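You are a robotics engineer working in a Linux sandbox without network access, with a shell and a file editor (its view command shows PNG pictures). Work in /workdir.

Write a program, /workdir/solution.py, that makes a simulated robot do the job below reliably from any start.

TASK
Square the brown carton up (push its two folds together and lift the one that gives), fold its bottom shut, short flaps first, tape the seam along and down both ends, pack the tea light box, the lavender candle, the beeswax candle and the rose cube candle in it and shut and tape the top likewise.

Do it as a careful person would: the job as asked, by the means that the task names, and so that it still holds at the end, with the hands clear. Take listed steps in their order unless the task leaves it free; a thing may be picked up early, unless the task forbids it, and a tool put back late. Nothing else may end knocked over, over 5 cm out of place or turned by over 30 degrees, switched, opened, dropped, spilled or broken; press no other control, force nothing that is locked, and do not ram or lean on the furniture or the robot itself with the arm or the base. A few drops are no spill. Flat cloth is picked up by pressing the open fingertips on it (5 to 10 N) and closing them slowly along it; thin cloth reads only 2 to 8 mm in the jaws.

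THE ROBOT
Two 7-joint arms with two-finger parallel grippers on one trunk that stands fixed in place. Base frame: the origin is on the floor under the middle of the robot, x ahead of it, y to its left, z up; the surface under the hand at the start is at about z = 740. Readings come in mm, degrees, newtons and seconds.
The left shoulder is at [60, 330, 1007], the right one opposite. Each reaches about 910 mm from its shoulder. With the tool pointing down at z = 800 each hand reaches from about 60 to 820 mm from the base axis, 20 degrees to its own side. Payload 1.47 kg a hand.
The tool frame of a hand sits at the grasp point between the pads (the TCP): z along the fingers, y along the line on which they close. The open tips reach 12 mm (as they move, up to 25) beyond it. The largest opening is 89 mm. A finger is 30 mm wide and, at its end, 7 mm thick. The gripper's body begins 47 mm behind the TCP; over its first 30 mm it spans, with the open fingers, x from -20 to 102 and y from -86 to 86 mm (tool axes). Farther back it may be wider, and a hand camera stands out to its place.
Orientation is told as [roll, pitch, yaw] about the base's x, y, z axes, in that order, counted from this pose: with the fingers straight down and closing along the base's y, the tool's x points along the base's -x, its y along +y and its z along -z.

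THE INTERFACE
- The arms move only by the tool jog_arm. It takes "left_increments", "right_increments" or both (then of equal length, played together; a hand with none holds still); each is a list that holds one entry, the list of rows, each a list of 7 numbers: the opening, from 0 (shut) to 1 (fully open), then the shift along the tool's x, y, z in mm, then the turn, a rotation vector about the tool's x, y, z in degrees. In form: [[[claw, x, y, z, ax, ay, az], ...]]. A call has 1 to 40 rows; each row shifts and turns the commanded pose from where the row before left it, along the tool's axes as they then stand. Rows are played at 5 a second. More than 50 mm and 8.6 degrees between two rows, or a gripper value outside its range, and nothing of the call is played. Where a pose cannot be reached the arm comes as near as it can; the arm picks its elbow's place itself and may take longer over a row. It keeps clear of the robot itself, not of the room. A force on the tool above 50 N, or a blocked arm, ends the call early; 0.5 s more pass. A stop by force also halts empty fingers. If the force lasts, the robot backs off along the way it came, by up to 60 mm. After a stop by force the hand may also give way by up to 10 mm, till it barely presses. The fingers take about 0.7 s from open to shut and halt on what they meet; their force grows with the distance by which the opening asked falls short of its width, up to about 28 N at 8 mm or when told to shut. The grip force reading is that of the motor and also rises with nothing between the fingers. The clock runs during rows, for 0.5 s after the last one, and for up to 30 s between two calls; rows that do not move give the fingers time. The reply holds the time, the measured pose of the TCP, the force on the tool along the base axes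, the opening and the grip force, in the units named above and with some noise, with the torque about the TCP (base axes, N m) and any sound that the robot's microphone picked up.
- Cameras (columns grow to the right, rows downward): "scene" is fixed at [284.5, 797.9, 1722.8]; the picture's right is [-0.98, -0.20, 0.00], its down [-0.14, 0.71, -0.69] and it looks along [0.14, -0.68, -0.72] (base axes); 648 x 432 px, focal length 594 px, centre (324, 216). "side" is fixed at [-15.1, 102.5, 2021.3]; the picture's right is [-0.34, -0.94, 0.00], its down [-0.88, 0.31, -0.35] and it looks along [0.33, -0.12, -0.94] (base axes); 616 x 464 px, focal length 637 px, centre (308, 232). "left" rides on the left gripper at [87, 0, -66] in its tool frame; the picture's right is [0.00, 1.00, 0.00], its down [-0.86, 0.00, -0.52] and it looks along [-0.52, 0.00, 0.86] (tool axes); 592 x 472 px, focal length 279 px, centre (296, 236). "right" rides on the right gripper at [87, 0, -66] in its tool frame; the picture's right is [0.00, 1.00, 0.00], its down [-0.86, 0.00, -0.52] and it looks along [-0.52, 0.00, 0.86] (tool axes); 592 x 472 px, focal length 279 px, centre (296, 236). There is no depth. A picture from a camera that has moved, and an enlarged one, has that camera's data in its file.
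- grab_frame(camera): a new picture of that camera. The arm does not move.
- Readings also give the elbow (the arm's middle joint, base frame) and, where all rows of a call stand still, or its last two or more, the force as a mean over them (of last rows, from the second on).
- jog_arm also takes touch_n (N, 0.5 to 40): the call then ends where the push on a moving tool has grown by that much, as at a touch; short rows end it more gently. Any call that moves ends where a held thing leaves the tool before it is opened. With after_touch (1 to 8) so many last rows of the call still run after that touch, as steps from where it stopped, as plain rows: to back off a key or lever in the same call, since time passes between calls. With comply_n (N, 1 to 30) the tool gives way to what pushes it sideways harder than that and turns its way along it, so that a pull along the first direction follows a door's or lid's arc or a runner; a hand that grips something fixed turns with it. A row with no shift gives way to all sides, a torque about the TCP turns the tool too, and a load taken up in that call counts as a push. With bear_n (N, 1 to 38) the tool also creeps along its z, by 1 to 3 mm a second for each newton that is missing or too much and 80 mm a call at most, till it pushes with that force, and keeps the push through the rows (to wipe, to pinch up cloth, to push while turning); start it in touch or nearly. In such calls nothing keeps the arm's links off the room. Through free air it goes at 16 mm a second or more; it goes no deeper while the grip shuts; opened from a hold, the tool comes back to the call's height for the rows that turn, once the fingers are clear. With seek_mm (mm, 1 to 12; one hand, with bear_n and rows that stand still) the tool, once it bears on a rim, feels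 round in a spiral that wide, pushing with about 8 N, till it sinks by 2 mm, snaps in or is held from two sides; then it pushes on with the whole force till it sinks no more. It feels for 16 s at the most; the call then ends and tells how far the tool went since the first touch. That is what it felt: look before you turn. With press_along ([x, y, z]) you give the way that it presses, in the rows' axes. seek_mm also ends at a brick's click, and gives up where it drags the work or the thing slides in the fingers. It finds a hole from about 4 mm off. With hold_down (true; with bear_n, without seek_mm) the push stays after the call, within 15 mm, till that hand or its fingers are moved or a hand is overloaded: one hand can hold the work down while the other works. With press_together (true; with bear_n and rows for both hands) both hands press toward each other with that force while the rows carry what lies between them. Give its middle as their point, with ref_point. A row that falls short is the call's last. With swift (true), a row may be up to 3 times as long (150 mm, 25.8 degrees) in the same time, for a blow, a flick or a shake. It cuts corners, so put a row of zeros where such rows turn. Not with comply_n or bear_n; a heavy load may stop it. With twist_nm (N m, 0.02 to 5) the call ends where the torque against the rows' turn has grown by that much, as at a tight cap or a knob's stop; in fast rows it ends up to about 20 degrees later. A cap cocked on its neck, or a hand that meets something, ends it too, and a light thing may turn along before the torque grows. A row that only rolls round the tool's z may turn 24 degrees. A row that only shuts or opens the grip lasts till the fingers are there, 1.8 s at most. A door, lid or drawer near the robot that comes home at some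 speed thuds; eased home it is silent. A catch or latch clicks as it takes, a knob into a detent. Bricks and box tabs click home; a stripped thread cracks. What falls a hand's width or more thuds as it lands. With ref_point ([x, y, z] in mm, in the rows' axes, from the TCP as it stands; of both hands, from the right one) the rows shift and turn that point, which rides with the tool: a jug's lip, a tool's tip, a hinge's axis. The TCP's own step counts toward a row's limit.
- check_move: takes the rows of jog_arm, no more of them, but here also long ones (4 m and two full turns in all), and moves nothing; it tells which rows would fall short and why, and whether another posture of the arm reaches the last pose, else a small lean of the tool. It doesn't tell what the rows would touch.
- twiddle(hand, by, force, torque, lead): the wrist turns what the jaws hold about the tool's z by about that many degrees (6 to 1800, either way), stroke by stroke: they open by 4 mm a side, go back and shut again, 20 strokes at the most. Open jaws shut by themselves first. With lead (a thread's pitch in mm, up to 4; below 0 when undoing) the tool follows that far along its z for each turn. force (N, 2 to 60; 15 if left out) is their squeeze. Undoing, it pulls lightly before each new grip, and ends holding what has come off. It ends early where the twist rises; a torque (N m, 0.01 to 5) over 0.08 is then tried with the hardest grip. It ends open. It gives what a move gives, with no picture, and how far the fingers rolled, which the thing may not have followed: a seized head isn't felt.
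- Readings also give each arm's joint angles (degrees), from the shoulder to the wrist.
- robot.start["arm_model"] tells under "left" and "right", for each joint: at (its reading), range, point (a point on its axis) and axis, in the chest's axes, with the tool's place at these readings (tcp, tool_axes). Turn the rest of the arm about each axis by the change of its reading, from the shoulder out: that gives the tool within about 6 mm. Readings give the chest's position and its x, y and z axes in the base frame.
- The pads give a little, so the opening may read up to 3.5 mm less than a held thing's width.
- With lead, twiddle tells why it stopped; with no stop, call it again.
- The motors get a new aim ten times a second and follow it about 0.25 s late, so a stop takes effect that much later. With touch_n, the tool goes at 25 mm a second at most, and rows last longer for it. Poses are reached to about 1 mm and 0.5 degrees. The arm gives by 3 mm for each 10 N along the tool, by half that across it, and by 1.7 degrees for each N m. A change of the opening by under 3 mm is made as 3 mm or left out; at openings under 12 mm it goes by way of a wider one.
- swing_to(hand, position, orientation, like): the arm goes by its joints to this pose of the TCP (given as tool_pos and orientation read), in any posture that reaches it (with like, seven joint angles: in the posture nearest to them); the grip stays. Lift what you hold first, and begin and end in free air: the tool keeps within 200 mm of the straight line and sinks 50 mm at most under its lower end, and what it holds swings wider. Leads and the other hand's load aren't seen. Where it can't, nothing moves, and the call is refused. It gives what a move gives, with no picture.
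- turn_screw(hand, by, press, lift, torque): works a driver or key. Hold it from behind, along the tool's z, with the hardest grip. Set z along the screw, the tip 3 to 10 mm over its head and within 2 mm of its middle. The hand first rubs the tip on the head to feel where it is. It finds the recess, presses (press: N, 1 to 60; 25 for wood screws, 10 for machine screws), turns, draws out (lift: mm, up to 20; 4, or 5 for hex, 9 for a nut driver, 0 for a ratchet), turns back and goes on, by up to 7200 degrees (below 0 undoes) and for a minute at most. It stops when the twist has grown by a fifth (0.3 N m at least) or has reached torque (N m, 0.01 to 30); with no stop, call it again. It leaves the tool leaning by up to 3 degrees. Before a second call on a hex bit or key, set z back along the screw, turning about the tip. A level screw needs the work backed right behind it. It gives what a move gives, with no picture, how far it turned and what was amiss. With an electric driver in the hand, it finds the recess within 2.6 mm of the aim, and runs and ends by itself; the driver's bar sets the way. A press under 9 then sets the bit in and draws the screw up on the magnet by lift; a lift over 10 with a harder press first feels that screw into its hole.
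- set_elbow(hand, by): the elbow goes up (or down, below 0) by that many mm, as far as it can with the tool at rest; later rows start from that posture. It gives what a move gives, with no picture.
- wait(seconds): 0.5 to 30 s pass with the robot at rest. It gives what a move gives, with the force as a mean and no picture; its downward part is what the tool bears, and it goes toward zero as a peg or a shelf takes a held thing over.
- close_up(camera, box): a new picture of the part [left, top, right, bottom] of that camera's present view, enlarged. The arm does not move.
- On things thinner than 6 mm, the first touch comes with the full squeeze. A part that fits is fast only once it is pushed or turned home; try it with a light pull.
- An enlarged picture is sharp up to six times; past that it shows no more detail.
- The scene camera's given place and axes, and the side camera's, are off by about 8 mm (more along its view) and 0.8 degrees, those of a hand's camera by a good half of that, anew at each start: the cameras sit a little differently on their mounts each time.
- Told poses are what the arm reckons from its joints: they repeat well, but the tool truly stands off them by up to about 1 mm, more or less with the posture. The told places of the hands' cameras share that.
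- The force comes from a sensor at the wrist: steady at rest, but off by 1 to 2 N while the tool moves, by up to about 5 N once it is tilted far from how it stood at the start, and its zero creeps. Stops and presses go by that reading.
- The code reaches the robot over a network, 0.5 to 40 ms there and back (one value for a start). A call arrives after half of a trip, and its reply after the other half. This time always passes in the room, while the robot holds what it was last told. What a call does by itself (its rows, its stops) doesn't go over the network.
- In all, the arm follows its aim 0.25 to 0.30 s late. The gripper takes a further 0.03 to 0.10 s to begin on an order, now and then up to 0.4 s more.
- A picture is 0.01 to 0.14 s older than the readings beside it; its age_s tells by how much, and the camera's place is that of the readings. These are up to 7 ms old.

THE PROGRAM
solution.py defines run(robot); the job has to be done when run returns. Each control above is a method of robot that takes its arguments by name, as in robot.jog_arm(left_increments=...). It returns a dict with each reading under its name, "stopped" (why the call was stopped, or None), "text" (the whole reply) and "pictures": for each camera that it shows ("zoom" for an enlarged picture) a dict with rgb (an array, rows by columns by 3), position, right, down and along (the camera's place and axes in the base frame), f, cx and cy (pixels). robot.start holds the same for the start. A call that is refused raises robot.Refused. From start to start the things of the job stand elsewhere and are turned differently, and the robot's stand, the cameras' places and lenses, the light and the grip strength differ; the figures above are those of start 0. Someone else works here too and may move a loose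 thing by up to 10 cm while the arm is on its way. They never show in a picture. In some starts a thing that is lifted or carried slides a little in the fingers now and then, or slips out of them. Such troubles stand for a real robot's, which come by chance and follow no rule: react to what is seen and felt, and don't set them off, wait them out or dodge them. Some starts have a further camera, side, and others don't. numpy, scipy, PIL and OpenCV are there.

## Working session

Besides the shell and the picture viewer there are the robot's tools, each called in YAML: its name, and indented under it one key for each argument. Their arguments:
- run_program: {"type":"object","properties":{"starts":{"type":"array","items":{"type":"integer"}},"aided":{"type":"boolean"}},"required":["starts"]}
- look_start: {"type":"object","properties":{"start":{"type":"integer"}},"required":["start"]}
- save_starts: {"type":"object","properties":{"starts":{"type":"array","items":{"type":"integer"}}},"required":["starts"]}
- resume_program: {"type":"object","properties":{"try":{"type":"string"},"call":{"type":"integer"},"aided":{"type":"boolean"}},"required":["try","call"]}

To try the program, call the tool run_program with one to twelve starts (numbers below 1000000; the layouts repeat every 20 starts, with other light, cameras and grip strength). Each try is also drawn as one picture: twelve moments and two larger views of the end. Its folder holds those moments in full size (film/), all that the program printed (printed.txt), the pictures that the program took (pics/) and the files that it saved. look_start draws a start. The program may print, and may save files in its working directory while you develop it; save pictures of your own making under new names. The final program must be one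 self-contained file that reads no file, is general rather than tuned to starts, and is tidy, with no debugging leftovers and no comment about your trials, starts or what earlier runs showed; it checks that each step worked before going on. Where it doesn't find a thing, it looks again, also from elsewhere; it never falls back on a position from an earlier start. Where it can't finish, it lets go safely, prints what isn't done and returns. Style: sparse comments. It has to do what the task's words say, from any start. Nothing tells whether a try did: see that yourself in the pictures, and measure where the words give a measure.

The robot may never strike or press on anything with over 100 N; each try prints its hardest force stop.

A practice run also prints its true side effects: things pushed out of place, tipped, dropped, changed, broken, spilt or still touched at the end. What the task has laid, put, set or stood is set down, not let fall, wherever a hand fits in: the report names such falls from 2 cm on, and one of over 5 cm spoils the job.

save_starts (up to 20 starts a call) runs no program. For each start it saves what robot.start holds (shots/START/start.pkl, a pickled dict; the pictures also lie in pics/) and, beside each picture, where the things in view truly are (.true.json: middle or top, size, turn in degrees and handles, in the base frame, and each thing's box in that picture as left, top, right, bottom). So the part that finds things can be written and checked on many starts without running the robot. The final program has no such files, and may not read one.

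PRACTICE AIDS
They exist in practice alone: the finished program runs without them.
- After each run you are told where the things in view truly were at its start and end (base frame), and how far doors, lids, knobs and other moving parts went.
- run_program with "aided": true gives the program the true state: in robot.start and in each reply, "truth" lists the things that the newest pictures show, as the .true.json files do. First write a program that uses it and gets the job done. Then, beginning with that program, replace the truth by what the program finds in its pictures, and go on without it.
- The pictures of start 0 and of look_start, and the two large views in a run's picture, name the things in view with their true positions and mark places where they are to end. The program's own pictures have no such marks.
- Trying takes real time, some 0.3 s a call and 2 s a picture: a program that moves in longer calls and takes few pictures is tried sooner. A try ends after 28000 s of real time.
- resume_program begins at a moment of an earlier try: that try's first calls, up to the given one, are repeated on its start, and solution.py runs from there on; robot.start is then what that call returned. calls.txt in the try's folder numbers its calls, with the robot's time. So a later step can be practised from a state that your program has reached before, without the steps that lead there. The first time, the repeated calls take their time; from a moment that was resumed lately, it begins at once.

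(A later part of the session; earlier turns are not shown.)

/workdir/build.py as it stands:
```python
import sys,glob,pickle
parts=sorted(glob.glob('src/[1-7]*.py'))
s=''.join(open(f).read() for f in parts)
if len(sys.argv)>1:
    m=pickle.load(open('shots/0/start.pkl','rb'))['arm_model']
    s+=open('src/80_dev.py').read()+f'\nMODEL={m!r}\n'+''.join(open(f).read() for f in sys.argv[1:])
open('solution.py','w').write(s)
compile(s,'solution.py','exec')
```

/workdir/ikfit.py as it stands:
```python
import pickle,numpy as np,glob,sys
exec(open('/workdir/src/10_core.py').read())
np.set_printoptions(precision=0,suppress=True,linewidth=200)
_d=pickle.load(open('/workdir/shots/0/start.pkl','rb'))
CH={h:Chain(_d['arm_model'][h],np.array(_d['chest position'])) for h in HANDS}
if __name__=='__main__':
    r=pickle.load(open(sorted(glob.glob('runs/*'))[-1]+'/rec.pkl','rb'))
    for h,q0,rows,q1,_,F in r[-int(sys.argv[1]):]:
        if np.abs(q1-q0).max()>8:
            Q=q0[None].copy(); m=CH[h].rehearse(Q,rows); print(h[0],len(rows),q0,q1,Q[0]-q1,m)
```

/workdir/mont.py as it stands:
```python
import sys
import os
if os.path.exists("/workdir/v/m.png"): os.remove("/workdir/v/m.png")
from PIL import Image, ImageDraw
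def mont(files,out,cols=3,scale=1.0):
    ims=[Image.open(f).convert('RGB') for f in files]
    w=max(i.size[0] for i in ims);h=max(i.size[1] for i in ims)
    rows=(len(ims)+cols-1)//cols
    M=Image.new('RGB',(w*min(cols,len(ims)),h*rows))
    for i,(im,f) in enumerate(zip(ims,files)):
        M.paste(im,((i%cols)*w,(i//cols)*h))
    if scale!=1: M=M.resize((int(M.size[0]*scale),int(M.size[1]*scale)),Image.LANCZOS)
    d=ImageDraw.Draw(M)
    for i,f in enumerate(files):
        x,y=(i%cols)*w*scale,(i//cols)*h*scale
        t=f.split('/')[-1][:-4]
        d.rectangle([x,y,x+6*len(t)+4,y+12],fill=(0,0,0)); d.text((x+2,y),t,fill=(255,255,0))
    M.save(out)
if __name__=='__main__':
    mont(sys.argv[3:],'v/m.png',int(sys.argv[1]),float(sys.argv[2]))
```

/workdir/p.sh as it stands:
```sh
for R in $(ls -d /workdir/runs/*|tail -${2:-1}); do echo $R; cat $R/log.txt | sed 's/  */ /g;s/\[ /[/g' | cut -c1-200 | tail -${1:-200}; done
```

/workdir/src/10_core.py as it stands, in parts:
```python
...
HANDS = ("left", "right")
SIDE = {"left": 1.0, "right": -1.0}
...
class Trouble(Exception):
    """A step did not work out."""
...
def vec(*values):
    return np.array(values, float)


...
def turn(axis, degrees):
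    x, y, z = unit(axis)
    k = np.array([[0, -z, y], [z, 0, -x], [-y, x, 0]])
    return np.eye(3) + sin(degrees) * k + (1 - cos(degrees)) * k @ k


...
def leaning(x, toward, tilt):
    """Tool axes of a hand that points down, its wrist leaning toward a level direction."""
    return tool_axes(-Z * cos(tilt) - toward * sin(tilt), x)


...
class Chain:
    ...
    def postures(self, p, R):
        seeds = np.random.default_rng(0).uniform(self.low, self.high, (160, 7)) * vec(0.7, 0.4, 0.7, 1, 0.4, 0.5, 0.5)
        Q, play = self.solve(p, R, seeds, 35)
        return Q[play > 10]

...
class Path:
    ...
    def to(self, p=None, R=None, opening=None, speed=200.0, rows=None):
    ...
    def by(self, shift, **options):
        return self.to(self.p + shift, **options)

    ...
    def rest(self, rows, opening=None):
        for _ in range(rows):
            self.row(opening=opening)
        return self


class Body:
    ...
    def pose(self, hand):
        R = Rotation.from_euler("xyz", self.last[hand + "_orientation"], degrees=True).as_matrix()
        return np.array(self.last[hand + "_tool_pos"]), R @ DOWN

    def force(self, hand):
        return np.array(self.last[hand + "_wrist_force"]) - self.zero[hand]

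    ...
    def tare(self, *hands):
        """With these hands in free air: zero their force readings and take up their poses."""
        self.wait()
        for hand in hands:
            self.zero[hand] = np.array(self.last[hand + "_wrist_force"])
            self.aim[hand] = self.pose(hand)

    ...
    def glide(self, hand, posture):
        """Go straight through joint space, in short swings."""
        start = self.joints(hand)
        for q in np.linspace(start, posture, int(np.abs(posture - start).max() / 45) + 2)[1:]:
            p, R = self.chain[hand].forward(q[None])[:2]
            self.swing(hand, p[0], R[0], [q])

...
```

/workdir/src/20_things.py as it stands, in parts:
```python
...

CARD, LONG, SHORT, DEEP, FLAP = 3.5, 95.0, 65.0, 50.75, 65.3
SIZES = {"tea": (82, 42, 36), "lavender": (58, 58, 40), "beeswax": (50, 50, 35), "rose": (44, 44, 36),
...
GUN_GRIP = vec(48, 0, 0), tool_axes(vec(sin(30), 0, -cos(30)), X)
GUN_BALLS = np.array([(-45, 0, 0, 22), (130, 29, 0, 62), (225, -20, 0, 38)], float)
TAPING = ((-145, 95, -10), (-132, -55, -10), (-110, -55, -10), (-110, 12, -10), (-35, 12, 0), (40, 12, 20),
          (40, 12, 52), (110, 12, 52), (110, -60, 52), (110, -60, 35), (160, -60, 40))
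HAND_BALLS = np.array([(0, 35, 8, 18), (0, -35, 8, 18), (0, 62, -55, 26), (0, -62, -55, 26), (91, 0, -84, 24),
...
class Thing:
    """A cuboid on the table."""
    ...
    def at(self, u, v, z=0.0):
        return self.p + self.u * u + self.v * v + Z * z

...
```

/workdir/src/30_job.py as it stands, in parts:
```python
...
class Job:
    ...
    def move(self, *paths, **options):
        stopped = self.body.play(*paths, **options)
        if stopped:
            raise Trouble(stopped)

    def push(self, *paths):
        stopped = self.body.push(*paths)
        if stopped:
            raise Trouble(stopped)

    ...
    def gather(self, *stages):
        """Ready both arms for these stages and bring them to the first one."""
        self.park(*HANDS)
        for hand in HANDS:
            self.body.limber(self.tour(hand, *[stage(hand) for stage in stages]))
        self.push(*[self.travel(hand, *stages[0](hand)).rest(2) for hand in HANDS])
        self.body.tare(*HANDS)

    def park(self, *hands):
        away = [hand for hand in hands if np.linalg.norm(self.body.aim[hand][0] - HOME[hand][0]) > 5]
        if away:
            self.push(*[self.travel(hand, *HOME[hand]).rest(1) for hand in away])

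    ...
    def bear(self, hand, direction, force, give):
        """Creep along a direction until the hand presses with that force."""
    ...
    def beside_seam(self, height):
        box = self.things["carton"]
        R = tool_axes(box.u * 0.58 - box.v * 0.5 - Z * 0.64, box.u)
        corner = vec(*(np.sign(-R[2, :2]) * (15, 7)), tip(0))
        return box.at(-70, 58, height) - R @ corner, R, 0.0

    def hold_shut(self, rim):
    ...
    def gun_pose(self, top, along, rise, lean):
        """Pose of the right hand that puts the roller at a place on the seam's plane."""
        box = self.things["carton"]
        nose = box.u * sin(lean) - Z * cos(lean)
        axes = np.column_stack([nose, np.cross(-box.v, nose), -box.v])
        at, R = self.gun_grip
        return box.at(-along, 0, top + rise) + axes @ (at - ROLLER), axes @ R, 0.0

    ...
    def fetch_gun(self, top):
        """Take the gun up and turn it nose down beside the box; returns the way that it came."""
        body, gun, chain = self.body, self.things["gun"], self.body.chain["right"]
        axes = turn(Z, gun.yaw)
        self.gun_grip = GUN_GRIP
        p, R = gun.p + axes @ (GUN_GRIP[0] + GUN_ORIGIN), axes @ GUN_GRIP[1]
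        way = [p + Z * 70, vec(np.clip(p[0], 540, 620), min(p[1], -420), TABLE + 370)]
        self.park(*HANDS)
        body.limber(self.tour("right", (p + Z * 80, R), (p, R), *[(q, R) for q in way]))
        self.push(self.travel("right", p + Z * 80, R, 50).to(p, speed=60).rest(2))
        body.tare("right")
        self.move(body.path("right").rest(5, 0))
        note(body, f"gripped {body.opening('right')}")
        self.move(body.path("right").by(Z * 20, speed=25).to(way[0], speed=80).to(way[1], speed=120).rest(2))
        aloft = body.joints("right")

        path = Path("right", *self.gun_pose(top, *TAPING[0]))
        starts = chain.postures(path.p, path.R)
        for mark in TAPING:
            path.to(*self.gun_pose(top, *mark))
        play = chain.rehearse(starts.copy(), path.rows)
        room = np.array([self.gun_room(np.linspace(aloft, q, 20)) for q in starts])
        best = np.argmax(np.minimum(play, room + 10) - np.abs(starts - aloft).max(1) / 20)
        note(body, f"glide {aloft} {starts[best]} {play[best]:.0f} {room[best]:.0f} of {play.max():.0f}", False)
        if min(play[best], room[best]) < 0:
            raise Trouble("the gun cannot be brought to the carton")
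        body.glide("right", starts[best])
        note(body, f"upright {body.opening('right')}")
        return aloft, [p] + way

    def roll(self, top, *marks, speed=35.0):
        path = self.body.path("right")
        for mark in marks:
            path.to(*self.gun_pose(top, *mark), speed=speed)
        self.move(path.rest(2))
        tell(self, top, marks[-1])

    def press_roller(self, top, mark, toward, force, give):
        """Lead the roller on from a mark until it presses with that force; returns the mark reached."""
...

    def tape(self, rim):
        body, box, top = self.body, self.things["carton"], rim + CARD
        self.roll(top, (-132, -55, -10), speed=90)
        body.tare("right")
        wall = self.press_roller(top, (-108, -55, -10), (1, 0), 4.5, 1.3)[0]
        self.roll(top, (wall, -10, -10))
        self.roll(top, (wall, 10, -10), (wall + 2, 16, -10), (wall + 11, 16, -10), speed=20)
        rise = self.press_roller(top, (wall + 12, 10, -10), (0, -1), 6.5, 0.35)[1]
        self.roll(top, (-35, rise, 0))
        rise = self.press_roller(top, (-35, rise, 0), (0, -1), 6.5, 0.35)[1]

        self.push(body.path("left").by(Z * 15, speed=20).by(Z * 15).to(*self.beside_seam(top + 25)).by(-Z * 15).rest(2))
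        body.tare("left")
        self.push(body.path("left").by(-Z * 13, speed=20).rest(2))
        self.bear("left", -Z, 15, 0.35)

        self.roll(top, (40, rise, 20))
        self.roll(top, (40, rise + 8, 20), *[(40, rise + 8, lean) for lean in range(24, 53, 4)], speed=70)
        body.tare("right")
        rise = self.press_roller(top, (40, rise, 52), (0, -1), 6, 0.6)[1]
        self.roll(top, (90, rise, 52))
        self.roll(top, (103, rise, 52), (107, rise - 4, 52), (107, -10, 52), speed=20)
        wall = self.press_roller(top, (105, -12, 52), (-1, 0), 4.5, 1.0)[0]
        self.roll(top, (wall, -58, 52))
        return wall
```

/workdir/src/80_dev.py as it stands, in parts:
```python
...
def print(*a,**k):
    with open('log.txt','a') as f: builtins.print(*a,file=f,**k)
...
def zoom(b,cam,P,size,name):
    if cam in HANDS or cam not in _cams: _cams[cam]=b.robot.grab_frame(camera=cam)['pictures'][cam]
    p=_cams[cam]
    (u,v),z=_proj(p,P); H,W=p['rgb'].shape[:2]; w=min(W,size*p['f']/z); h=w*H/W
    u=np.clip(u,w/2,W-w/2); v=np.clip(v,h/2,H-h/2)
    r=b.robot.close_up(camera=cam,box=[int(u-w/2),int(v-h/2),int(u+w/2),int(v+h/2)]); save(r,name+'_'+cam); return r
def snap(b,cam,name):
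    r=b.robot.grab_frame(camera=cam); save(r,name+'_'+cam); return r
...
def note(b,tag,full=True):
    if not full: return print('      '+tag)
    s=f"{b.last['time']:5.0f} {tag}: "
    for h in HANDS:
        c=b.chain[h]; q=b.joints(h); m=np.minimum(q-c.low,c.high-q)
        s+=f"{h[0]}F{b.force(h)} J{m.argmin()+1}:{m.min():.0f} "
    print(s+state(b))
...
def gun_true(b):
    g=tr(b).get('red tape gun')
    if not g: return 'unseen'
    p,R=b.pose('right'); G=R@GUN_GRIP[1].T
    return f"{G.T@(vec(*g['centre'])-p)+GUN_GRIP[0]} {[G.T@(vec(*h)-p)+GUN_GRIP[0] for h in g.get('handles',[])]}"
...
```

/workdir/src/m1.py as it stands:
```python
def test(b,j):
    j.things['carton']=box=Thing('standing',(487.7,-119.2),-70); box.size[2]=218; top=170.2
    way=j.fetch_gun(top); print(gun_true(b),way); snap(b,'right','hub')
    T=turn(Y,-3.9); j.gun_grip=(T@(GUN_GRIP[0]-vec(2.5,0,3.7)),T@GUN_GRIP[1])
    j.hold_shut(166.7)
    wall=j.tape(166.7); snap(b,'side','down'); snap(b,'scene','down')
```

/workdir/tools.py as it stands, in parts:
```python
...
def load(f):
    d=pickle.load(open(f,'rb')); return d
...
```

```bash
cd /workdir && sh p.sh | cut -c1-250; tail -1 runs/039*/calls.txt; python3 mont.py 3 1 runs/039*/d0*.png
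```

```text
/workdir/runs/039_start4
 limber right [28] [-90. 51. 117. 117. -43. 92. 37.]
 240 gripped 22.0: lF[0.1 0.2 0.1] J4:60 rF[0.3 1.8 2.9] J4:37 C[425, -142, 856] y-70 t90 
 glide [-106.2 55.4 124.1 120.1 -59.8 71.4 34.5] [-93.8 80.9 126.7 129.5 -78.5 53.5 -146.2] 13 20 of 27
 258 upright 22.0: lF[0.2 0. 0.3] J4:60 rF[0. 0. 0.] J7:18 C[425, -142, 856] y-70 t90 Bb=44 Fb=46 
[93.4 16.8 -17.7] [array([0. , -0.5, -16.9])] (array([-106.2, 55.4, 124.1, 120.1, -59.8, 71.4, 34.5]), [array([510.4, -393.8, 769. ]), array([510.4, -393.8, 839. ]), array([540., -420., 1110.])])
 limber left [30] [1. -13. -1. 120. 0. 73. -0.]
 274 held: lF[-2.3 3.1 15.7] J4:56 rF[-0.1 0.1 0.1] J7:18 C[426, -142, 856] y-69 t90 
 277 [-132 -55 -10] at -133.3 -55.3 v-0.2 F 0.1 0.4 o22.0 : lF[-1.9 2.8 15.5] J4:56 rF[-0.2 0. 0.4] J7:28 C[426, -142, 856] y-69 t90 
 280 [-108. -55. -10.] at -113.4 -55.4 v-0.9 F -3.1 -0.6 o22.0 : lF[-2.3 3.4 15.6] J4:56 rF[1.3 -2.8 -0.6] J7:34 C[426, -142, 856] y-69 t90 
 281 [-106.1 -55. -10. ] at -113.2 -55.4 v-0.8 F -4.3 -0.2 o22.0 rip: lF[-2. 3. 15.5] J4:56 rF[1.3 -4.1 -0.2] J7:34 C[426, -142, 856] y-69 t90 
 283 [-106.1 -10. -10. ] at -113.1 -11.2 v-0.1 F -3.9 -0.7 o22.0 rip: lF[-2. 3.2 15.3] J4:56 rF[1.1 -3.8 -0.7] J7:28 C[426, -142, 856] y-69 t90 
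 286 [-95.1 16. -10. ] at -95.0 16.8 v0.1 F 0.3 -0.3 o22.0 : lF[-1.9 2.9 15.3] J4:56 rF[0.1 0.4 -0.3] J7:27 C[426, -142, 856] y-69 t90 
 288 [-94.1 10. -10. ] at -93.8 11.1 v-0.0 F 0.1 0.0 o22.0 : lF[-1.9 2.9 15.2] J4:56 rF[0. 0.1 0. ] J7:28 C[426, -142, 856] y-69 t90 
 289 [-94.1 7.7 -10. ] at -93.5 9.2 v0.1 F -0.1 -0.4 o22.0 : lF[-1.9 2.9 15.5] J4:56 rF[0.2 0. -0.4] J7:28 C[426, -142, 856] y-69 t90 
 290 [-94.1 5.3 -10. ] at -92.8 8.9 v0.1 F -0.5 5.3 o22.0 rip: lF[-1.6 2.8 15.1] J4:56 rF[0.3 -0.4 5.3] J7:28 C[426, -142, 856] y-69 t90 
 291 [-94.1 4.9 -10. ] at -92.4 8.7 v0.6 F -0.7 6.8 o22.0 : lF[-1.7 2.7 15.4] J4:56 rF[0.2 -0.7 6.8] J7:28 C[426, -142, 856] y-69 t90 
 295 [-35. 4.9 0. ] at -33.7 8.9 v1.4 F -1.0 7.8 o22.0 rip, rip: lF[-1.5 2.7 15. ] J4:56 rF[0.9 -0.7 7.8] J4:37 C[426, -142, 856] y-69 t90 
 296 [-35. 4.9 0. ] at -33.6 8.9 v1.5 F -0.9 7.8 o22.0 : lF[-1.7 2.7 15. ] J4:56 rF[0.8 -0.7 7.8] J4:37 C[426, -142, 856] y-69 t90 
 297 [-35. 5.3 0. ] at -33.6 8.9 v1.5 F -0.9 7.8 o22.0 : lF[-1.6 2.6 15.1] J4:56 rF[0.8 -0.7 7.8] J4:37 C[426, -142, 856] y-69 t90 
 298 [-35. 5.8 0. ] at -33.4 8.9 v0.9 F -0.6 6.2 o22.0 : lF[-1.8 2.6 15.1] J4:56 rF[0.9 -0.3 6.2] J4:37 C[426, -142, 856] y-69 t90 
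 317 [40. 5.8 20. ] at 41.3 10.1 v0.5 F -0.4 3.0 o22.0 rip, rip: lF[-1.3 3. 13.7] J4:75 rF[0. -0.4 3. ] J3:20 C[427, -142, 856] y-69 t90 
 STOP fell short
TROUBLE Trouble('fell short') [('run', 821), ('test', 841), ('tape', 734), ('roll', 703), ('move', 388)]
 322.6 END: l [530.8 -27. 932. ] F[-1.4 3.1 13.9] o0.0 | r [430.5 41.8 1069.5] F[0.2 0.4 -0.5] o22.0 | C[427, -142, 856] y-69 t90 
144 322.6 s wait
```

View /workdir/v/m.png

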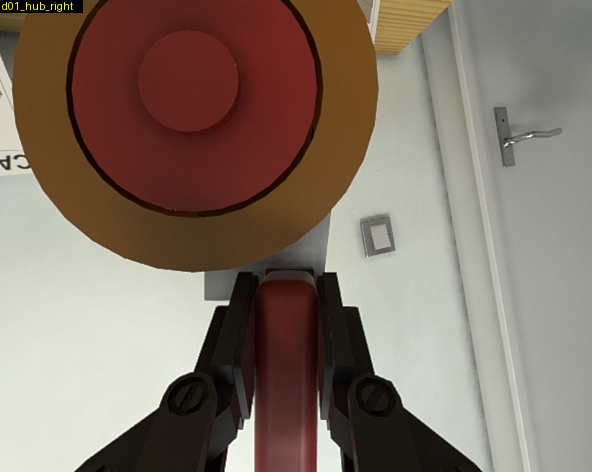

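```bash
cd /workdir && python3 ikfit.py 4; python3 - <<'E'
import pickle
print(pickle.load(open('shots/0/start.pkl','rb'))['arm_model']['right']['range'])
s=open('src/10_core.py').read()
s=s.replace("(160, 7)) * vec(0.7, 0.4, 0.7, 1, 0.4, 0.5, 0.5)","(240, 7)) * vec(0.6, 0.5, 0.4, 1, 0.8, 0.5, 0.7)")
s=s.replace("        return Q[play > 10]","        return Q[(play > 10) & (np.abs(Q[:, 2]) < 95)]")
open('src/10_core.py','w').write(s)
E
python3 build.py src/m1.py
```

```text
r 23 [-116.   43.  136.  144.  -72.   23. -129.] [-106.   28.  156.  137.  -78.   45. -114.] [-6. -1.  4.  0.  2. -3. -1.] [15.]
r 11 [-106.   28.  156.  137.  -78.   45. -114.] [ -83.    4.  151.  126.  -81.   69. -119.] [-17.  -1.  17.   1.   0.  -1.  -0.] [7.]
[[-175.0, 175.0], [-116.0, 118.0], [-175.0, 175.0], [-3.0, 181.0], [-175.0, 175.0], [-95.0, 178.0], [-175.0, 175.0]]
```

resume_program:
  try: "038_start4"
  call: 92
  aided: true

```text
start 4: the program ran to its end; ended at 329 s after 56 calls; force stops 0; side effects: order carton back bottom is still touched; oc gun is still touched; picture: runs/040_start4/film.png
truly, at the start (base frame, mm): brown carton middle [482.0, -59.0, 742.0], turned -95.0 degrees; tea light box middle [532.0, 170.0, 758.0], turned 4.0 degrees; brown carton inside top [437.0, -55.0, 808.0], turned -95.0 degrees; lavender candle middle [429.0, 107.0, 760.0], turned -58.0 degrees; beeswax candle middle [690.0, 51.0, 757.0], turned 45.0 degrees; rose cube candle middle [627.0, 178.0, 758.0], turned -107.0 degrees; brown carton back wall middle [471.0, -188.0, 750.0], turned to 178.0 degrees (shut 90.0, open 0.0); brown carton back bottom flap middle [387.0, -181.0, 750.0], turned to 0.0 degrees (shut 90.0, open 0.0); brown carton front bottom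 flap middle [398.0, -52.0, 742.0], turned to 0.0 degrees (shut 90.0, open 0.0); brown carton left wall middle [484.0, -29.0, 748.0], turned to 2.0 degrees (shut 90.0, open 0.0); brown carton left bottom flap middle [404.0, -22.0, 748.0], turned to 0.0 degrees (shut 90.0, open 0.0); brown carton back top flap middle [555.0, -195.0, 750.0], turned to 0.0 degrees (shut 90.0, open 0.0); brown carton front top flap middle [565.0, -66.0, 742.0], turned to 0.0 degrees (shut 90.0, open 0.0); brown carton left top flap middle [564.0, -35.0, 748.0], turned to 0.0 degrees (shut 90.0, open 0.0); red tape gun middle [557.0, -381.0, 769.0], turned -5.0 degrees
truly, at the end (base frame, mm): brown carton middle [429.0, -143.0, 856.0], turned -69.0 degrees; tea light box middle [532.0, 170.0, 758.0], turned 4.0 degrees; brown carton inside top [491.0, -119.0, 901.0], turned -69.0 degrees; lavender candle middle [426.0, 173.0, 760.0], turned -63.0 degrees; beeswax candle middle [690.0, 51.0, 757.0], turned 45.0 degrees; rose cube candle middle [627.0, 178.0, 758.0], turned -107.0 degrees; red tape gun middle [423.0, 56.0, 975.0], turned -70.0 degrees; brown carton left bottom flap middle [468.0, -61.0, 903.0], turned to 90.1 degrees (shut 90.0, open 0.0); brown carton back bottom flap middle [523.0, -109.0, 907.0], turned to 90.4 degrees (shut 90.0, open 0.0); brown carton left wall middle [457.0, -29.0, 856.0], turned to 88.8 degrees (shut 90.0, open 0.0); brown carton front bottom flap middle [460.0, -131.0, 907.0], turned to 90.3 degrees (shut 90.0, open 0.0); brown carton right bottom flap middle [515.0, -179.0, 903.0], turned to 90.2 degrees (shut 90.0, open 0.0); brown carton left top flap middle [457.0, -29.0, 777.0], turned to 0.0 degrees (shut 90.0, open 0.0); brown carton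 front top flap middle [428.0, -143.0, 773.0], turned to -0.9 degrees (shut 90.0, open 0.0); carton leaflet middle [889.0, -205.0, 873.0], turned -92.0 degrees
truly, parts that move: brown carton back wall turns from 90 (shut) to 0 (open) degrees: 178 at the start, 90.8 to 178 on the way, 91.2 at the end; brown carton back bottom flap turns from 90 (shut) to 0 (open) degrees: 0 at the start, 0 to 90.4 on the way, 90.4 at the end; brown carton front bottom flap turns from 90 (shut) to 0 (open) degrees: 0 at the start, 0 to 90.4 on the way, 90.3 at the end; brown carton left wall turns from 90 (shut) to 0 (open) degrees: 2 at the start, 2 to 89.2 on the way, 88.8 at the end; brown carton left bottom flap turns from 90 (shut) to 0 (open) degrees: 0 at the start, 0 to 90.1 on the way, 90.1 at the end; brown carton back top flap turns from 90 (shut) to 0 (open) degrees: 0 at the start, -0.1 to 0 on the way, -0.1 at the end; brown carton front top flap turns from 90 (shut) to 0 (open) degrees: 0 at the start, -1.2 to 1.6 on the way, -0.9 at the end; brown carton left top flap turns from 90 (shut) to 0 (open) degrees: 0 at the start, 0 to 0 on the way, 0 at the end
```

```bash
cd /workdir && sh p.sh | cut -c1-250 | sed '7,21d'; tail -1 runs/040*/calls.txt; python3 mont.py 3 1 runs/040*/d0*.png
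```

```text
/workdir/runs/040_start4
 limber right [29] [92. -54. -63. 117. -46. 94. 40.]
 240 gripped 22.0: lF[0. -0.2 0.3] J4:60 rF[-0.5 -0.2 0. ] J4:36 C[425, -142, 856] y-70 t90 
 glide [76.3 -58.1 -55.5 119.9 -62.5 74.5 36. ] [80.4 -73.2 -55.3 130.1 -71.8 45. -148.6] 26 20 of 26
 257 upright 22.0: lF[0. 0. 0.3] J4:60 rF[0. 0. 0.] J7:25 C[425, -142, 856] y-70 t90 Bb=44 Fb=46 
[96.1 16.6 -2.8] [array([2.6, -0.3, 4.5])] (array([76.3, -58.1, -55.5, 119.9, -62.5, 74.5, 36. ]), [array([510.4, -393.8, 769. ]), array([510.4, -393.8, 839. ]), array([540., -420., 1110.])])
 322 [107 -10 52] at 106.9 -10.3 v0.6 F 1.8 0.0 o22.0 : lF[-1.5 2.7 14.2] J4:75 rF[-0.5 1.7 0. ] J7:58 C[428, -141, 856] y-69 t90 
 323 [105. -12. 52.] at 106.6 -12.8 v0.3 F 2.9 0.3 o22.0 : lF[-1.4 2.8 14.2] J4:75 rF[-1. 2.7 0.3] J7:59 C[428, -141, 856] y-69 t90 
 324 [103.4 -12. 52. ] at 105.6 -12.8 v-0.3 F 3.3 0.3 o22.0 : lF[-0.8 2.1 14. ] J4:75 rF[-1.3 3. 0.3] J7:59 C[428, -142, 856] y-69 t90 
 326 [102.1 -12. 52. ] at 105.3 -12.7 v-0.4 F 4.0 0.3 o22.0 : lF[-0.6 1.3 14. ] J4:75 rF[-1.6 3.7 0.3] J7:59 C[429, -142, 856] y-69 t90 
 328 [102.1 -58. 52. ] at 104.8 -59.9 v-0.0 F 3.9 0.5 o22.0 rip: lF[-0.8 1.4 13.9] J4:75 rF[-1. 3.8 0.5] J4:61 C[429, -143, 856] y-69 t90 
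 329.2 END: l [530.5 -28.3 932. ] F[-0.6 1.2 14. ] o0.0 | r [407.4 100.8 991.7] F[-0.9 3.9 0.6] o22.0 | C[429, -143, 856] y-69 t90 
148 329.2 s wait
```

View /workdir/v/m.png

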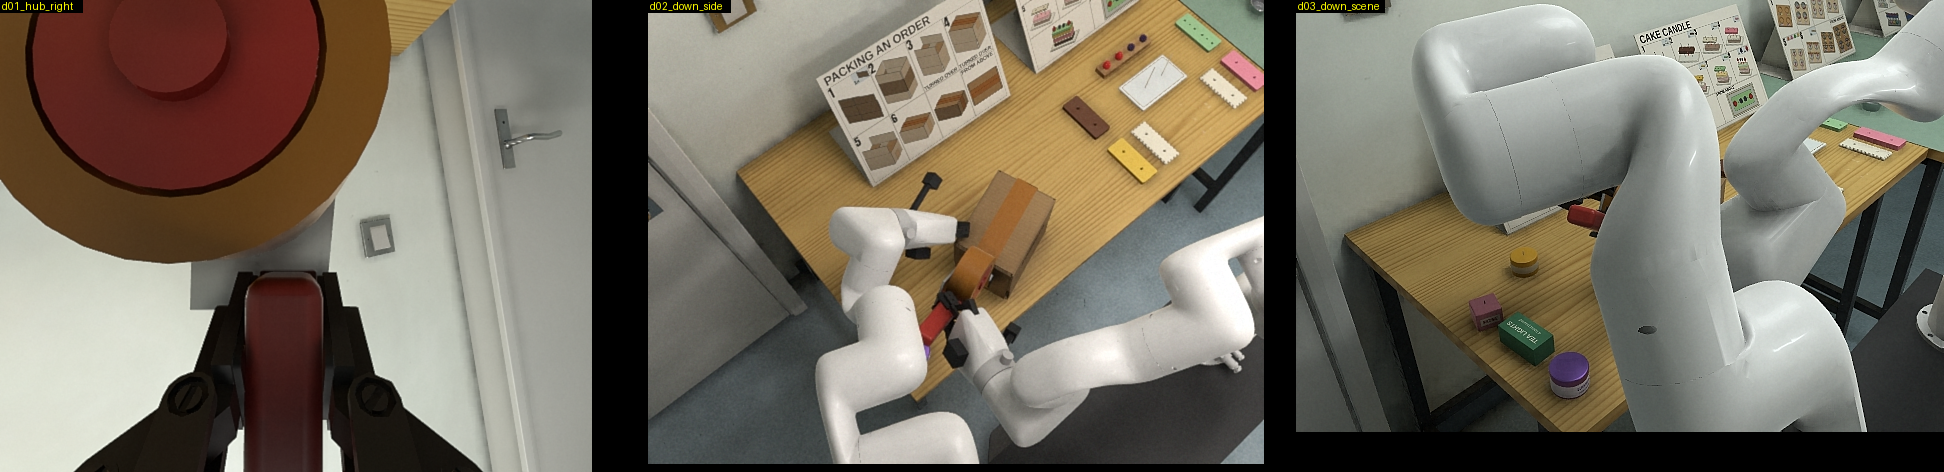

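```bash
cd /workdir
sh p.sh | cut -c1-100 | sed -n '7,21p'
cat > src/m1.py <<'E'
def test(b,j):
    j.things['carton']=box=Thing('standing',(487.7,-119.2),-70); box.size[2]=171; top=170.2
    T=turn(Y,-3.9); j.gun_grip=(T@(GUN_GRIP[0]-vec(2.5,0,3.7)),T@GUN_GRIP[1])
    b.grip['right']=0; b.zero['right']=b.force('right')-vec(-0.9,3.9,0.6); wall=102.1
    b.aim['right']=j.gun_pose(top,wall,-58,52)[:2]
    for a in (48,44,41,38,35,32): j.roll(top,(wall,-58,a))
    zoom(b,'side',box.at(-98,0,130),250,'cut')
    for a in (115,130,150,175,200,225): j.roll(top,(a,-58,40))
    zoom(b,'side',box.at(-98,0,130),300,'end'); snap(b,'left','end')
E
python3 build.py src/m1.py
```

```text
 limber left [30] [1. -13. -1. 120. 0. 73. 0.]
 274 held: lF[-1.3 1.4 15.7] J4:56 rF[0.3 0.1 0.1] J7:25 C[426, -142, 856] y-69 t90 
 277 [-132 -55 -10] at -132.5 -55.3 v-0.1 F 0.0 0.1 o22.0 : lF[-1.6 1.6 15.2] J4:56 rF[0.2 0.1 0.1] 
 280 [-108. -55. -10.] at -113.5 -55.4 v0.3 F -3.7 0.2 o22.0 : lF[-1.4 1.6 15.4] J4:56 rF[1. -3.6 0.
 283 [-108. -10. -10.] at -113.0 -11.0 v0.3 F -3.7 -0.8 o22.0 rip: lF[-1.5 1.6 15.4] J4:56 rF[1. -3.
 286 [-97. 16. -10.] at -96.2 16.9 v0.3 F 0.1 -0.2 o22.0 : lF[-1.1 1.6 15.4] J4:56 rF[-0.3 0. -0.2] 
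 287 [-96. 10. -10.] at -94.7 10.8 v0.3 F 0.1 0.0 o22.0 : lF[-1.4 1.3 15.1] J4:56 rF[-0.2 0. 0. ] J7
 288 [-96. 7.7 -10. ] at -93.8 9.9 v0.4 F -0.7 4.3 o22.0 rip: lF[-1.1 1.4 15.1] J4:56 rF[0.2 -0.7 4.
 289 [-96. 7. -10.] at -93.2 9.7 v-0.1 F -0.8 6.0 o22.0 : lF[-1.2 1.2 15.1] J4:56 rF[0.4 -0.7 6. ] J
 293 [-35. 7. 0.] at -32.3 9.8 v-0.5 F -0.5 7.0 o22.0 rip, rip: lF[-1.4 1.5 15.6] J4:56 rF[0.4 -0.4 
 294 [-35. 7. 0.] at -32.2 9.8 v-0.5 F -0.7 7.0 o22.0 : lF[-1.2 1.5 15. ] J4:56 rF[0.4 -0.6 7. ] J4:
 311 [40. 7. 20.] at 39.8 10.9 v0.2 F -0.8 8.0 o22.0 rip, rip: lF[-2.3 3.8 14.4] J4:75 rF[0. -0.9 8.
 314 [40. 15. 52.] at 41.6 15.7 v-0.0 F 0.4 -0.3 o22.0 : lF[-1.7 2.8 14.2] J4:75 rF[-0.2 0.3 -0.3] J
 317 [40. 7. 52.] at 37.4 11.6 v0.6 F 0.8 6.6 o22.0 : lF[-1.5 2.9 14.1] J4:75 rF[-0.3 0.7 6.6] J4:54
 319 [90. 7. 52.] at 87.1 11.3 v0.1 F -0.1 6.0 o22.0 rip, rip: lF[-1.4 2.9 14.3] J4:75 rF[0.2 0. 6. 
```

resume_program:
  try: "040_start4"
  call: 148
  aided: true

```text
start 4: the program ran to its end; ended at 350 s after 17 calls; force stops 0; side effects: order carton back bottom is still touched; oc gun is still touched; picture: runs/041_start4/film.png
truly, at the start (base frame, mm): brown carton middle [482.0, -59.0, 742.0], turned -95.0 degrees; tea light box middle [532.0, 170.0, 758.0], turned 4.0 degrees; brown carton inside top [437.0, -55.0, 808.0], turned -95.0 degrees; lavender candle middle [429.0, 107.0, 760.0], turned -58.0 degrees; beeswax candle middle [690.0, 51.0, 757.0], turned 45.0 degrees; rose cube candle middle [627.0, 178.0, 758.0], turned -107.0 degrees; brown carton back wall middle [471.0, -188.0, 750.0], turned to 178.0 degrees (shut 90.0, open 0.0); brown carton back bottom flap middle [387.0, -181.0, 750.0], turned to 0.0 degrees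 (shut 90.0, open 0.0); brown carton front bottom flap middle [398.0, -52.0, 742.0], turned to 0.0 degrees (shut 90.0, open 0.0); brown carton left wall middle [484.0, -29.0, 748.0], turned to 2.0 degrees (shut 90.0, open 0.0); brown carton left bottom flap middle [404.0, -22.0, 748.0], turned to 0.0 degrees (shut 90.0, open 0.0); brown carton back top flap middle [555.0, -195.0, 750.0], turned to 0.0 degrees (shut 90.0, open 0.0); brown carton front top flap middle [565.0, -66.0, 742.0], turned to 0.0 degrees (shut 90.0, open 0.0); brown carton left top flap middle [564.0, -35.0, 748.0], turned to 0.0 degrees (shut 90.0, open 0.0); red tape gun middle [557.0, -381.0, 769.0], turned -5.0 degrees
truly, at the end (base frame, mm): brown carton middle [429.0, -145.0, 857.0], turned -69.0 degrees; tea light box middle [532.0, 170.0, 758.0], turned 4.0 degrees; brown carton inside top [492.0, -120.0, 901.0], turned -69.0 degrees; lavender candle middle [426.0, 173.0, 760.0], turned -63.0 degrees; beeswax candle middle [690.0, 51.0, 757.0], turned 45.0 degrees; rose cube candle middle [627.0, 178.0, 758.0], turned -107.0 degrees; red tape gun middle [401.0, 119.0, 990.0], turned -70.0 degrees; brown carton left bottom flap middle [468.0, -62.0, 903.0], turned to 90.0 degrees (shut 90.0, open 0.0); brown carton back bottom flap middle [524.0, -110.0, 907.0], turned to 90.3 degrees (shut 90.0, open 0.0); brown carton back wall middle [555.0, -98.0, 856.0], turned to 91.2 degrees (shut 90.0, open 0.0); brown carton left wall middle [457.0, -31.0, 856.0], turned to 88.8 degrees (shut 90.0, open 0.0); brown carton front bottom flap middle [460.0, -132.0, 907.0], turned to 90.3 degrees (shut 90.0, open 0.0); brown carton right bottom flap middle [516.0, -180.0, 903.0], turned to 90.2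 degrees (shut 90.0, open 0.0); brown carton left top flap middle [457.0, -31.0, 777.0], turned to 0.0 degrees (shut 90.0, open 0.0); brown carton front top flap middle [429.0, -145.0, 773.0], turned to -0.6 degrees (shut 90.0, open 0.0); carton leaflet middle [889.0, -205.0, 873.0], turned -92.0 degrees
truly, parts that move: brown carton back wall turns from 90 (shut) to 0 (open) degrees: 178 at the start, 90.8 to 178 on the way, 91.2 at the end; brown carton back bottom flap turns from 90 (shut) to 0 (open) degrees: 0 at the start, 0 to 90.4 on the way, 90.3 at the end; brown carton front bottom flap turns from 90 (shut) to 0 (open) degrees: 0 at the start, 0 to 90.4 on the way, 90.3 at the end; brown carton left wall turns from 90 (shut) to 0 (open) degrees: 2 at the start, 2 to 89.2 on the way, 88.8 at the end; brown carton left bottom flap turns from 90 (shut) to 0 (open) degrees: 0 at the start, 0 to 90.1 on the way, 90 at the end; brown carton back top flap turns from 90 (shut) to 0 (open) degrees: 0 at the start, -0.1 to 2.9 on the way, 2.3 at the end; brown carton front top flap turns from 90 (shut) to 0 (open) degrees: 0 at the start, -0.6 to 1.6 on the way, -0.6 at the end; brown carton left top flap turns from 90 (shut) to 0 (open) degrees: 0 at the start, 0 to 0 on the way, 0 at the end
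```

```bash
cd /workdir && sh p.sh | cut -c1-170; python3 mont.py 3 1 runs/041*/d0*.png
```

```text
/workdir/runs/041_start4
 331 [102.1 -58. 48. ] at 104.4 -59.9 v-0.4 F 3.1 -0.1 o22.4 : lF[-3.2 2.1 11. ] J4:75 rF[-1. 2.9 -0.1] J4:59 C[429, -143, 856] y-69 t90 Bt=3 
 332 [102.1 -58. 44. ] at 104.1 -59.7 v-0.4 F 3.2 0.2 o22.4 : lF[-3.5 2.3 11. ] J4:75 rF[-0.8 3.1 0.2] J4:57 C[429, -143, 856] y-69 t90 Bt=3 
 333 [102.1 -58. 41. ] at 104.6 -59.1 v-0.4 F 4.0 1.0 o22.4 snap: lF[-3.7 2.4 10.8] J4:75 rF[-1.3 3.8 1. ] J4:55 C[428, -143, 856] y-69 t90 
 335 [102.1 -58. 38. ] at 105.8 -58.9 v-0.3 F 4.7 1.4 o22.4 : lF[-3.2 1.7 10.7] J4:75 rF[-1.4 4.5 1.4] J4:54 C[429, -143, 856] y-69 t90 
 336 [102.1 -58. 35. ] at 107.5 -57.3 v-0.8 F 6.4 3.0 o22.4 : lF[-2.8 1.1 10.3] J4:75 rF[-2.3 6. 3. ] J4:52 C[429, -144, 856] y-69 t90 
 337 [102.1 -58. 32. ] at 109.1 -56.4 v-0.7 F 7.8 4.4 o22.4 : lF[-2.2 -0.1 10. ] J4:75 rF[-2.4 7.4 4.4] J4:51 C[429, -145, 856] y-69 t90 
 340 [115 -58 40] at 113.7 -58.6 v0.4 F -0.2 0.2 o22.0 : lF[-2.5 0.1 10.5] J4:75 rF[0.2 -0.1 0.2] J4:56 C[429, -145, 857] y-69 t90 
 341 [130 -58 40] at 129.0 -58.4 v0.1 F -0.2 0.3 o22.0 : lF[-2.4 0.4 10.2] J4:75 rF[0.5 0. 0.3] J4:59 C[429, -145, 857] y-69 t90 
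 343 [150 -58 40] at 149.0 -58.8 v0.1 F 0.1 0.1 o22.0 : lF[-2.5 0.2 10.3] J4:75 rF[0.1 0.1 0.1] J4:62 C[429, -145, 857] y-69 t90 
 345 [175 -58 40] at 173.7 -59.0 v0.4 F -0.4 -0.1 o22.0 : lF[-2.4 0.2 10.4] J4:75 rF[0.2 -0.3 -0.1] J4:66 C[429, -145, 857] y-69 t90 
 346 [200 -58 40] at 198.6 -59.0 v0.4 F -0.2 0.1 o22.0 : lF[-2.8 0.5 10.2] J4:75 rF[0.3 -0.1 0.1] J7:66 C[429, -145, 857] y-69 t90 
 STOP fell short
TROUBLE Trouble('fell short') [('run', 821), ('test', 843), ('roll', 703), ('move', 388)]
 350.2 END: l [530.7 -29.5 932.1] F[-2.9 0.2 10.2] o0.0 | r [386.6 160.6 1015.4] F[0.3 -0.1 0. ] o22.0 | C[429, -145, 857] y-69 t90 
```

View /workdir/v/m.png

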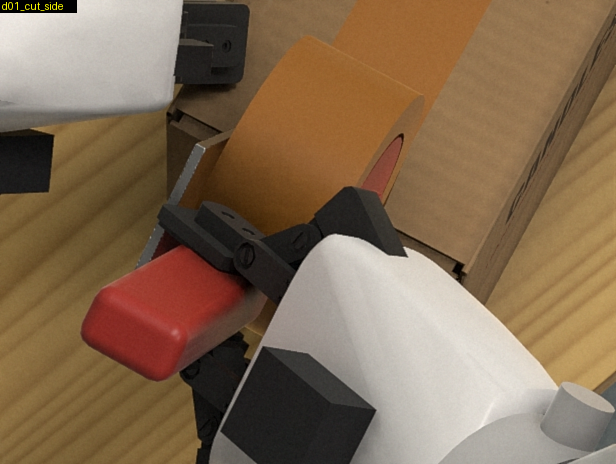

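```bash
cd /workdir
python3 - <<'E'
s=open('src/30_job.py').read()
old=s[s.index("    def tape(self, rim):"):]
new='''    def return_gun(self, aloft, way):
        body = self.body
        body.glide("right", aloft)
        p, R = way[0]
        path = body.path("right").to(*way[2]).to(*way[1], speed=120).to(p + Z * 22, speed=80).to(p + Z, speed=15)
        self.move(path.rest(2))
        note(body, "gun down")
        self.push(body.path("right").rest(2, 28).rest(3, 50).by(-R[:, 2] * 30, speed=40).by(Z * 60).rest(1))

    def tape(self, rim):
        body, box, top = self.body, self.things["carton"], rim + CARD
        way = self.fetch_gun(top)
        T=turn(Y,-3.9); self.gun_grip=(T@(GUN_GRIP[0]-vec(2.5,0,3.7)),T@GUN_GRIP[1]); print(gun_true(body)); snap(body,'right','hub')
        self.hold_shut(rim)
        self.roll(top, (-132, -TAIL, -10), speed=90)
        body.tare("right")
        wall = self.press_roller(top, (-108, -TAIL, -10), (1, 0), 4.5, 1.3)[0]
        self.roll(top, (wall, -10, -10))
        self.roll(top, (wall, 10, -10), (wall + 2, 16, -10), (wall + 11, 16, -10), speed=20)
        rise = self.press_roller(top, (wall + 12, 9, -10), (0, -1), 6.5, 0.35)[1]
        self.roll(top, (-35, rise, 0))
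        rise = self.press_roller(top, (-35, rise, 0), (0, -1), 6.5, 0.35)[1]

        self.push(body.path("left").by(Z * 15, speed=20).by(Z * 15).to(*self.beside_seam(top + 25)).by(-Z * 15).rest(2))
        body.tare("left")
        self.push(body.path("left").by(-Z * 13, speed=20).rest(2))
        self.bear("left", -Z, 17, 0.45)

        self.roll(top, (40, rise, 20))
        self.roll(top, (40, rise + 8, 20), *[(40, rise + 8, lean) for lean in range(24, 53, 4)], speed=70)
        body.tare("right")
        rise = self.press_roller(top, (40, rise, 52), (0, -1), 6, 0.6)[1]
        self.roll(top, (90, rise, 52))
        self.roll(top, (103, rise, 52), (107, rise - 4, 52), (107, -10, 52), speed=20)
        wall = self.press_roller(top, (104, -12, 52), (-1, 0), 4.5, 1.2)[0]
        self.roll(top, (wall, -TAIL - 10, 52))
        for lean in range(43, 30, -3):
            self.roll(top, (wall, -TAIL - 10, lean))
            if "snap" in body.last.get("heard", ""):
                break
        else:
            raise Trouble("the tape is not cut")
        self.roll(top, (128, -TAIL, 45))
        self.roll(top, (128, 40, 48), speed=90)
        self.push(body.path("left").by(Z * 12, speed=15).by(Z * 15 + box.v * 10))
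        self.roll(top, (40, 40, 48), (40, 40, 20), (-35, 50, 0), TAPING[0], speed=140)
        box.size[2] = top
        self.park("left")
        self.return_gun(*way)
'''
s=s.replace(old,new)
s=s.replace("        return aloft, [p] + way","        return aloft, [(q, R) for q in [p] + way]")
open('src/30_job.py','w').write(s)
s=open('src/20_things.py').read()
s=s.replace("CARD, LONG, SHORT, DEEP, FLAP = 3.5, 95.0, 65.0, 50.75, 65.3","CARD, LONG, SHORT, DEEP, FLAP, TAIL = 3.5, 95.0, 65.0, 50.75, 65.3, 66.0")
s=s.replace("(-132, -55, -10), (-110, -55, -10)","(-132, -TAIL, -10), (-110, -TAIL, -10)").replace("(110, -60, 52), (110, -60, 35), (160, -60, 40))","(110, -76, 52), (110, -76, 35), (128, 40, 48))")
open('src/20_things.py','w').write(s)
E
cat > src/m1.py <<'E'
def ends(b,j,z):
    box=j.things['carton']
    def st(h):
        out=-box.u*SIDE[h]; return box.p+out*150+Z*z,leaning(out,out,22),89
    j.gather(st); snap(b,'left','end'); snap(b,'right','end'); j.park(*HANDS)
def test(b,j):
    j.things['carton']=box=Thing('standing',(487.7,-119.2),-70); box.size[2]=218; top=170.2
    j.tape(166.7); ends(b,j,190)
E
python3 build.py src/m1.py
```

```text
(no output)
```

resume_program:
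  try: "038_start4"
  call: 92
  aided: true

```text
start 4: the program ran to its end; ended at 333 s after 56 calls; force stops 0; side effects: order carton back bottom is still touched; oc gun is still touched; picture: runs/042_start4/film.png
truly, at the start (base frame, mm): brown carton middle [482.0, -59.0, 742.0], turned -95.0 degrees; tea light box middle [532.0, 170.0, 758.0], turned 4.0 degrees; brown carton inside top [437.0, -55.0, 808.0], turned -95.0 degrees; lavender candle middle [429.0, 107.0, 760.0], turned -58.0 degrees; beeswax candle middle [690.0, 51.0, 757.0], turned 45.0 degrees; rose cube candle middle [627.0, 178.0, 758.0], turned -107.0 degrees; brown carton back wall middle [471.0, -188.0, 750.0], turned to 178.0 degrees (shut 90.0, open 0.0); brown carton back bottom flap middle [387.0, -181.0, 750.0], turned to 0.0 degrees (shut 90.0, open 0.0); brown carton front bottom flap middle [398.0, -52.0, 742.0], turned to 0.0 degrees (shut 90.0, open 0.0); brown carton left wall middle [484.0, -29.0, 748.0], turned to 2.0 degrees (shut 90.0, open 0.0); brown carton left bottom flap middle [404.0, -22.0, 748.0], turned to 0.0 degrees (shut 90.0, open 0.0); brown carton back top flap middle [555.0, -195.0, 750.0], turned to 0.0 degrees (shut 90.0, open 0.0); brown carton front top flap middle [565.0, -66.0, 742.0], turned to 0.0 degrees (shut 90.0, open 0.0); brown carton left top flap middle [564.0, -35.0, 748.0], turned to 0.0 degrees (shut 90.0, open 0.0); red tape gun middle [557.0, -381.0, 769.0], turned -5.0 degrees
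truly, at the end (base frame, mm): brown carton middle [431.0, -149.0, 856.0], turned -68.0 degrees; tea light box middle [532.0, 170.0, 758.0], turned 4.0 degrees; brown carton inside top [492.0, -124.0, 901.0], turned -68.0 degrees; lavender candle middle [426.0, 173.0, 760.0], turned -63.0 degrees; beeswax candle middle [690.0, 51.0, 757.0], turned 45.0 degrees; rose cube candle middle [627.0, 178.0, 758.0], turned -107.0 degrees; red tape gun middle [436.0, 17.0, 986.0], turned -69.0 degrees; brown carton left bottom flap middle [469.0, -66.0, 903.0], turned to 90.1 degrees (shut 90.0, open 0.0); brown carton back bottom flap middle [525.0, -113.0, 907.0], turned to 90.4 degrees (shut 90.0, open 0.0); brown carton back wall middle [555.0, -101.0, 856.0], turned to 91.1 degrees (shut 90.0, open 0.0); brown carton left wall middle [457.0, -35.0, 856.0], turned to 88.9 degrees (shut 90.0, open 0.0); brown carton front bottom flap middle [461.0, -136.0, 907.0], turned to 90.3 degrees (shut 90.0, open 0.0); brown carton right bottom flap middle [517.0, -184.0, 903.0], turned to 90.2 degrees (shut 90.0, open 0.0); brown carton left top flap middle [457.0, -35.0, 777.0], turned to 0.0 degrees (shut 90.0, open 0.0); brown carton front top flap middle [431.0, -149.0, 773.0], turned to 0.1 degrees (shut 90.0, open 0.0); carton leaflet middle [889.0, -205.0, 873.0], turned -92.0 degrees
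truly, parts that move: brown carton back wall turns from 90 (shut) to 0 (open) degrees: 178 at the start, 90.8 to 178 on the way, 91.1 at the end; brown carton back bottom flap turns from 90 (shut) to 0 (open) degrees: 0 at the start, 0 to 90.4 on the way, 90.4 at the end; brown carton front bottom flap turns from 90 (shut) to 0 (open) degrees: 0 at the start, 0 to 90.4 on the way, 90.3 at the end; brown carton left wall turns from 90 (shut) to 0 (open) degrees: 2 at the start, 2 to 89.2 on the way, 88.9 at the end; brown carton left bottom flap turns from 90 (shut) to 0 (open) degrees: 0 at the start, 0 to 90.2 on the way, 90.1 at the end; brown carton back top flap turns from 90 (shut) to 0 (open) degrees: 0 at the start, -0.1 to 0 on the way, -0.1 at the end; brown carton front top flap turns from 90 (shut) to 0 (open) degrees: 0 at the start, -0.1 to 1.6 on the way, 0.1 at the end; brown carton left top flap turns from 90 (shut) to 0 (open) degrees: 0 at the start, 0 to 0 on the way, 0 at the end
```

```bash
cd /workdir && sh p.sh | sed 's/: lF.*C\[/ C[/' | cut -c1-130; tail -1 runs/042*/calls.txt; python3 mont.py 3 0.8 runs/042*/d0*.png
```

```text
/workdir/runs/042_start4
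 limber right [29] [92. -54. -63. 117. -46. 94. 40.]
 240 gripped 22.0 C[425, -142, 856] y-70 t90 
 glide [76.3 -58.1 -55.5 119.9 -62.5 74.5 36. ] [80.4 -73.2 -55.3 130.1 -71.8 45. -148.6] 26 20 of 26
 257 upright 22.0 C[425, -142, 856] y-70 t90 Bb=44 Fb=46 
[95.9 16.7 -3. ] [array([2.5, -0.7, 4.3])]
 limber left [30] [1. -13. -1. 120. 0. 73. 0.]
 274 held C[426, -142, 856] y-69 t90 
 277 [-132. -66. -10.] at -133.8 -66.2 v-0.3 F 0.2 0.2 o22.0  C[426, -142, 856] y-69 t90 
 280 [-108. -66. -10.] at -113.5 -66.4 v0.0 F -3.5 0.2 o22.0  C[426, -142, 856] y-69 t90 
 281 [-106.7 -66. -10. ] at -113.4 -66.8 v0.1 F -4.2 0.4 o22.0  C[426, -142, 856] y-69 t90 
 284 [-106.7 -10. -10. ] at -112.8 -11.7 v0.1 F -4.1 0.0 o22.0 rip C[426, -142, 856] y-69 t90 
 287 [-95.7 16. -10. ] at -95.2 16.2 v-0.9 F 0.3 -0.1 o22.0  C[426, -142, 856] y-69 t90 
 288 [-94.7 9. -10. ] at -93.9 10.0 v-0.7 F -0.4 2.3 o22.0  C[426, -142, 856] y-69 t90 
 289 [-94.7 7.5 -10. ] at -92.8 9.7 v-0.3 F -0.3 5.8 o22.0 rip C[426, -142, 856] y-69 t90 
 293 [-35. 7.5 0. ] at -33.0 9.7 v-0.1 F -0.6 7.2 o22.0 rip, rip C[426, -142, 856] y-69 t90 
 294 [-35. 7.5 0. ] at -33.0 9.7 v-0.1 F -0.6 7.2 o22.0  C[426, -142, 856] y-69 t90 
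 309 [40. 7.5 20. ] at 39.3 10.8 v0.1 F -0.9 9.1 o22.0 rip, rip C[427, -142, 856] y-69 t90 
 312 [40. 15.5 52. ] at 42.0 14.7 v0.0 F 0.2 -0.2 o22.0  C[427, -142, 856] y-69 t90 
 314 [40. 7.5 52. ] at 37.2 12.5 v0.4 F 0.8 5.4 o22.0  C[427, -142, 856] y-69 t90 
 317 [90. 7.5 52. ] at 86.6 11.7 v-0.3 F 0.5 5.5 o22.0 rip, rip C[427, -142, 856] y-69 t90 
 320 [107 -10 52] at 107.1 -10.6 v0.2 F 1.9 0.0 o22.0  C[427, -142, 856] y-69 t90 
 321 [104. -12. 52.] at 106.2 -12.3 v0.2 F 2.9 0.3 o22.0  C[427, -142, 856] y-69 t90 
 322 [102.1 -12. 52. ] at 104.9 -13.2 v0.2 F 3.8 0.2 o22.0  C[427, -143, 856] y-69 t90 
 325 [102.1 -76. 52. ] at 104.5 -77.5 v-0.0 F 3.7 0.3 o22.0 rip C[428, -143, 856] y-69 t90 
 327 [102.1 -76. 43. ] at 106.2 -74.9 v-0.4 F 6.1 2.2 o22.4  C[428, -144, 856] y-69 t90 
 328 [102.1 -76. 40. ] at 108.7 -73.7 v-0.0 F 9.0 3.6 o22.4  C[429, -146, 856] y-69 t90 
 330 [102.1 -76. 37. ] at 110.7 -72.7 v-0.3 F 10.3 4.8 o22.4  C[430, -147, 856] y-68 t90 
 331 [102.1 -76. 34. ] at 113.8 -71.3 v-0.0 F 12.5 7.0 o22.4  C[430, -148, 856] y-68 t90 
 332 [102.1 -76. 31. ] at 116.3 -69.8 v-0.4 F 13.4 8.3 o22.4  C[431, -149, 856] y-68 t90 
TROUBLE Trouble('the tape is not cut') [('run', 845), ('test', 867), ('tape', 758)]
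 333.5 END: l [530.7 -31.6 932.3] F[2.7 -4.9 13.3] o0.0 | r [422.7 52.9 1019.8] F[-5.8 12.1 8.3] o22.4 | C[431, -149, 856] y-68 t9
148 333.5 s wait
```

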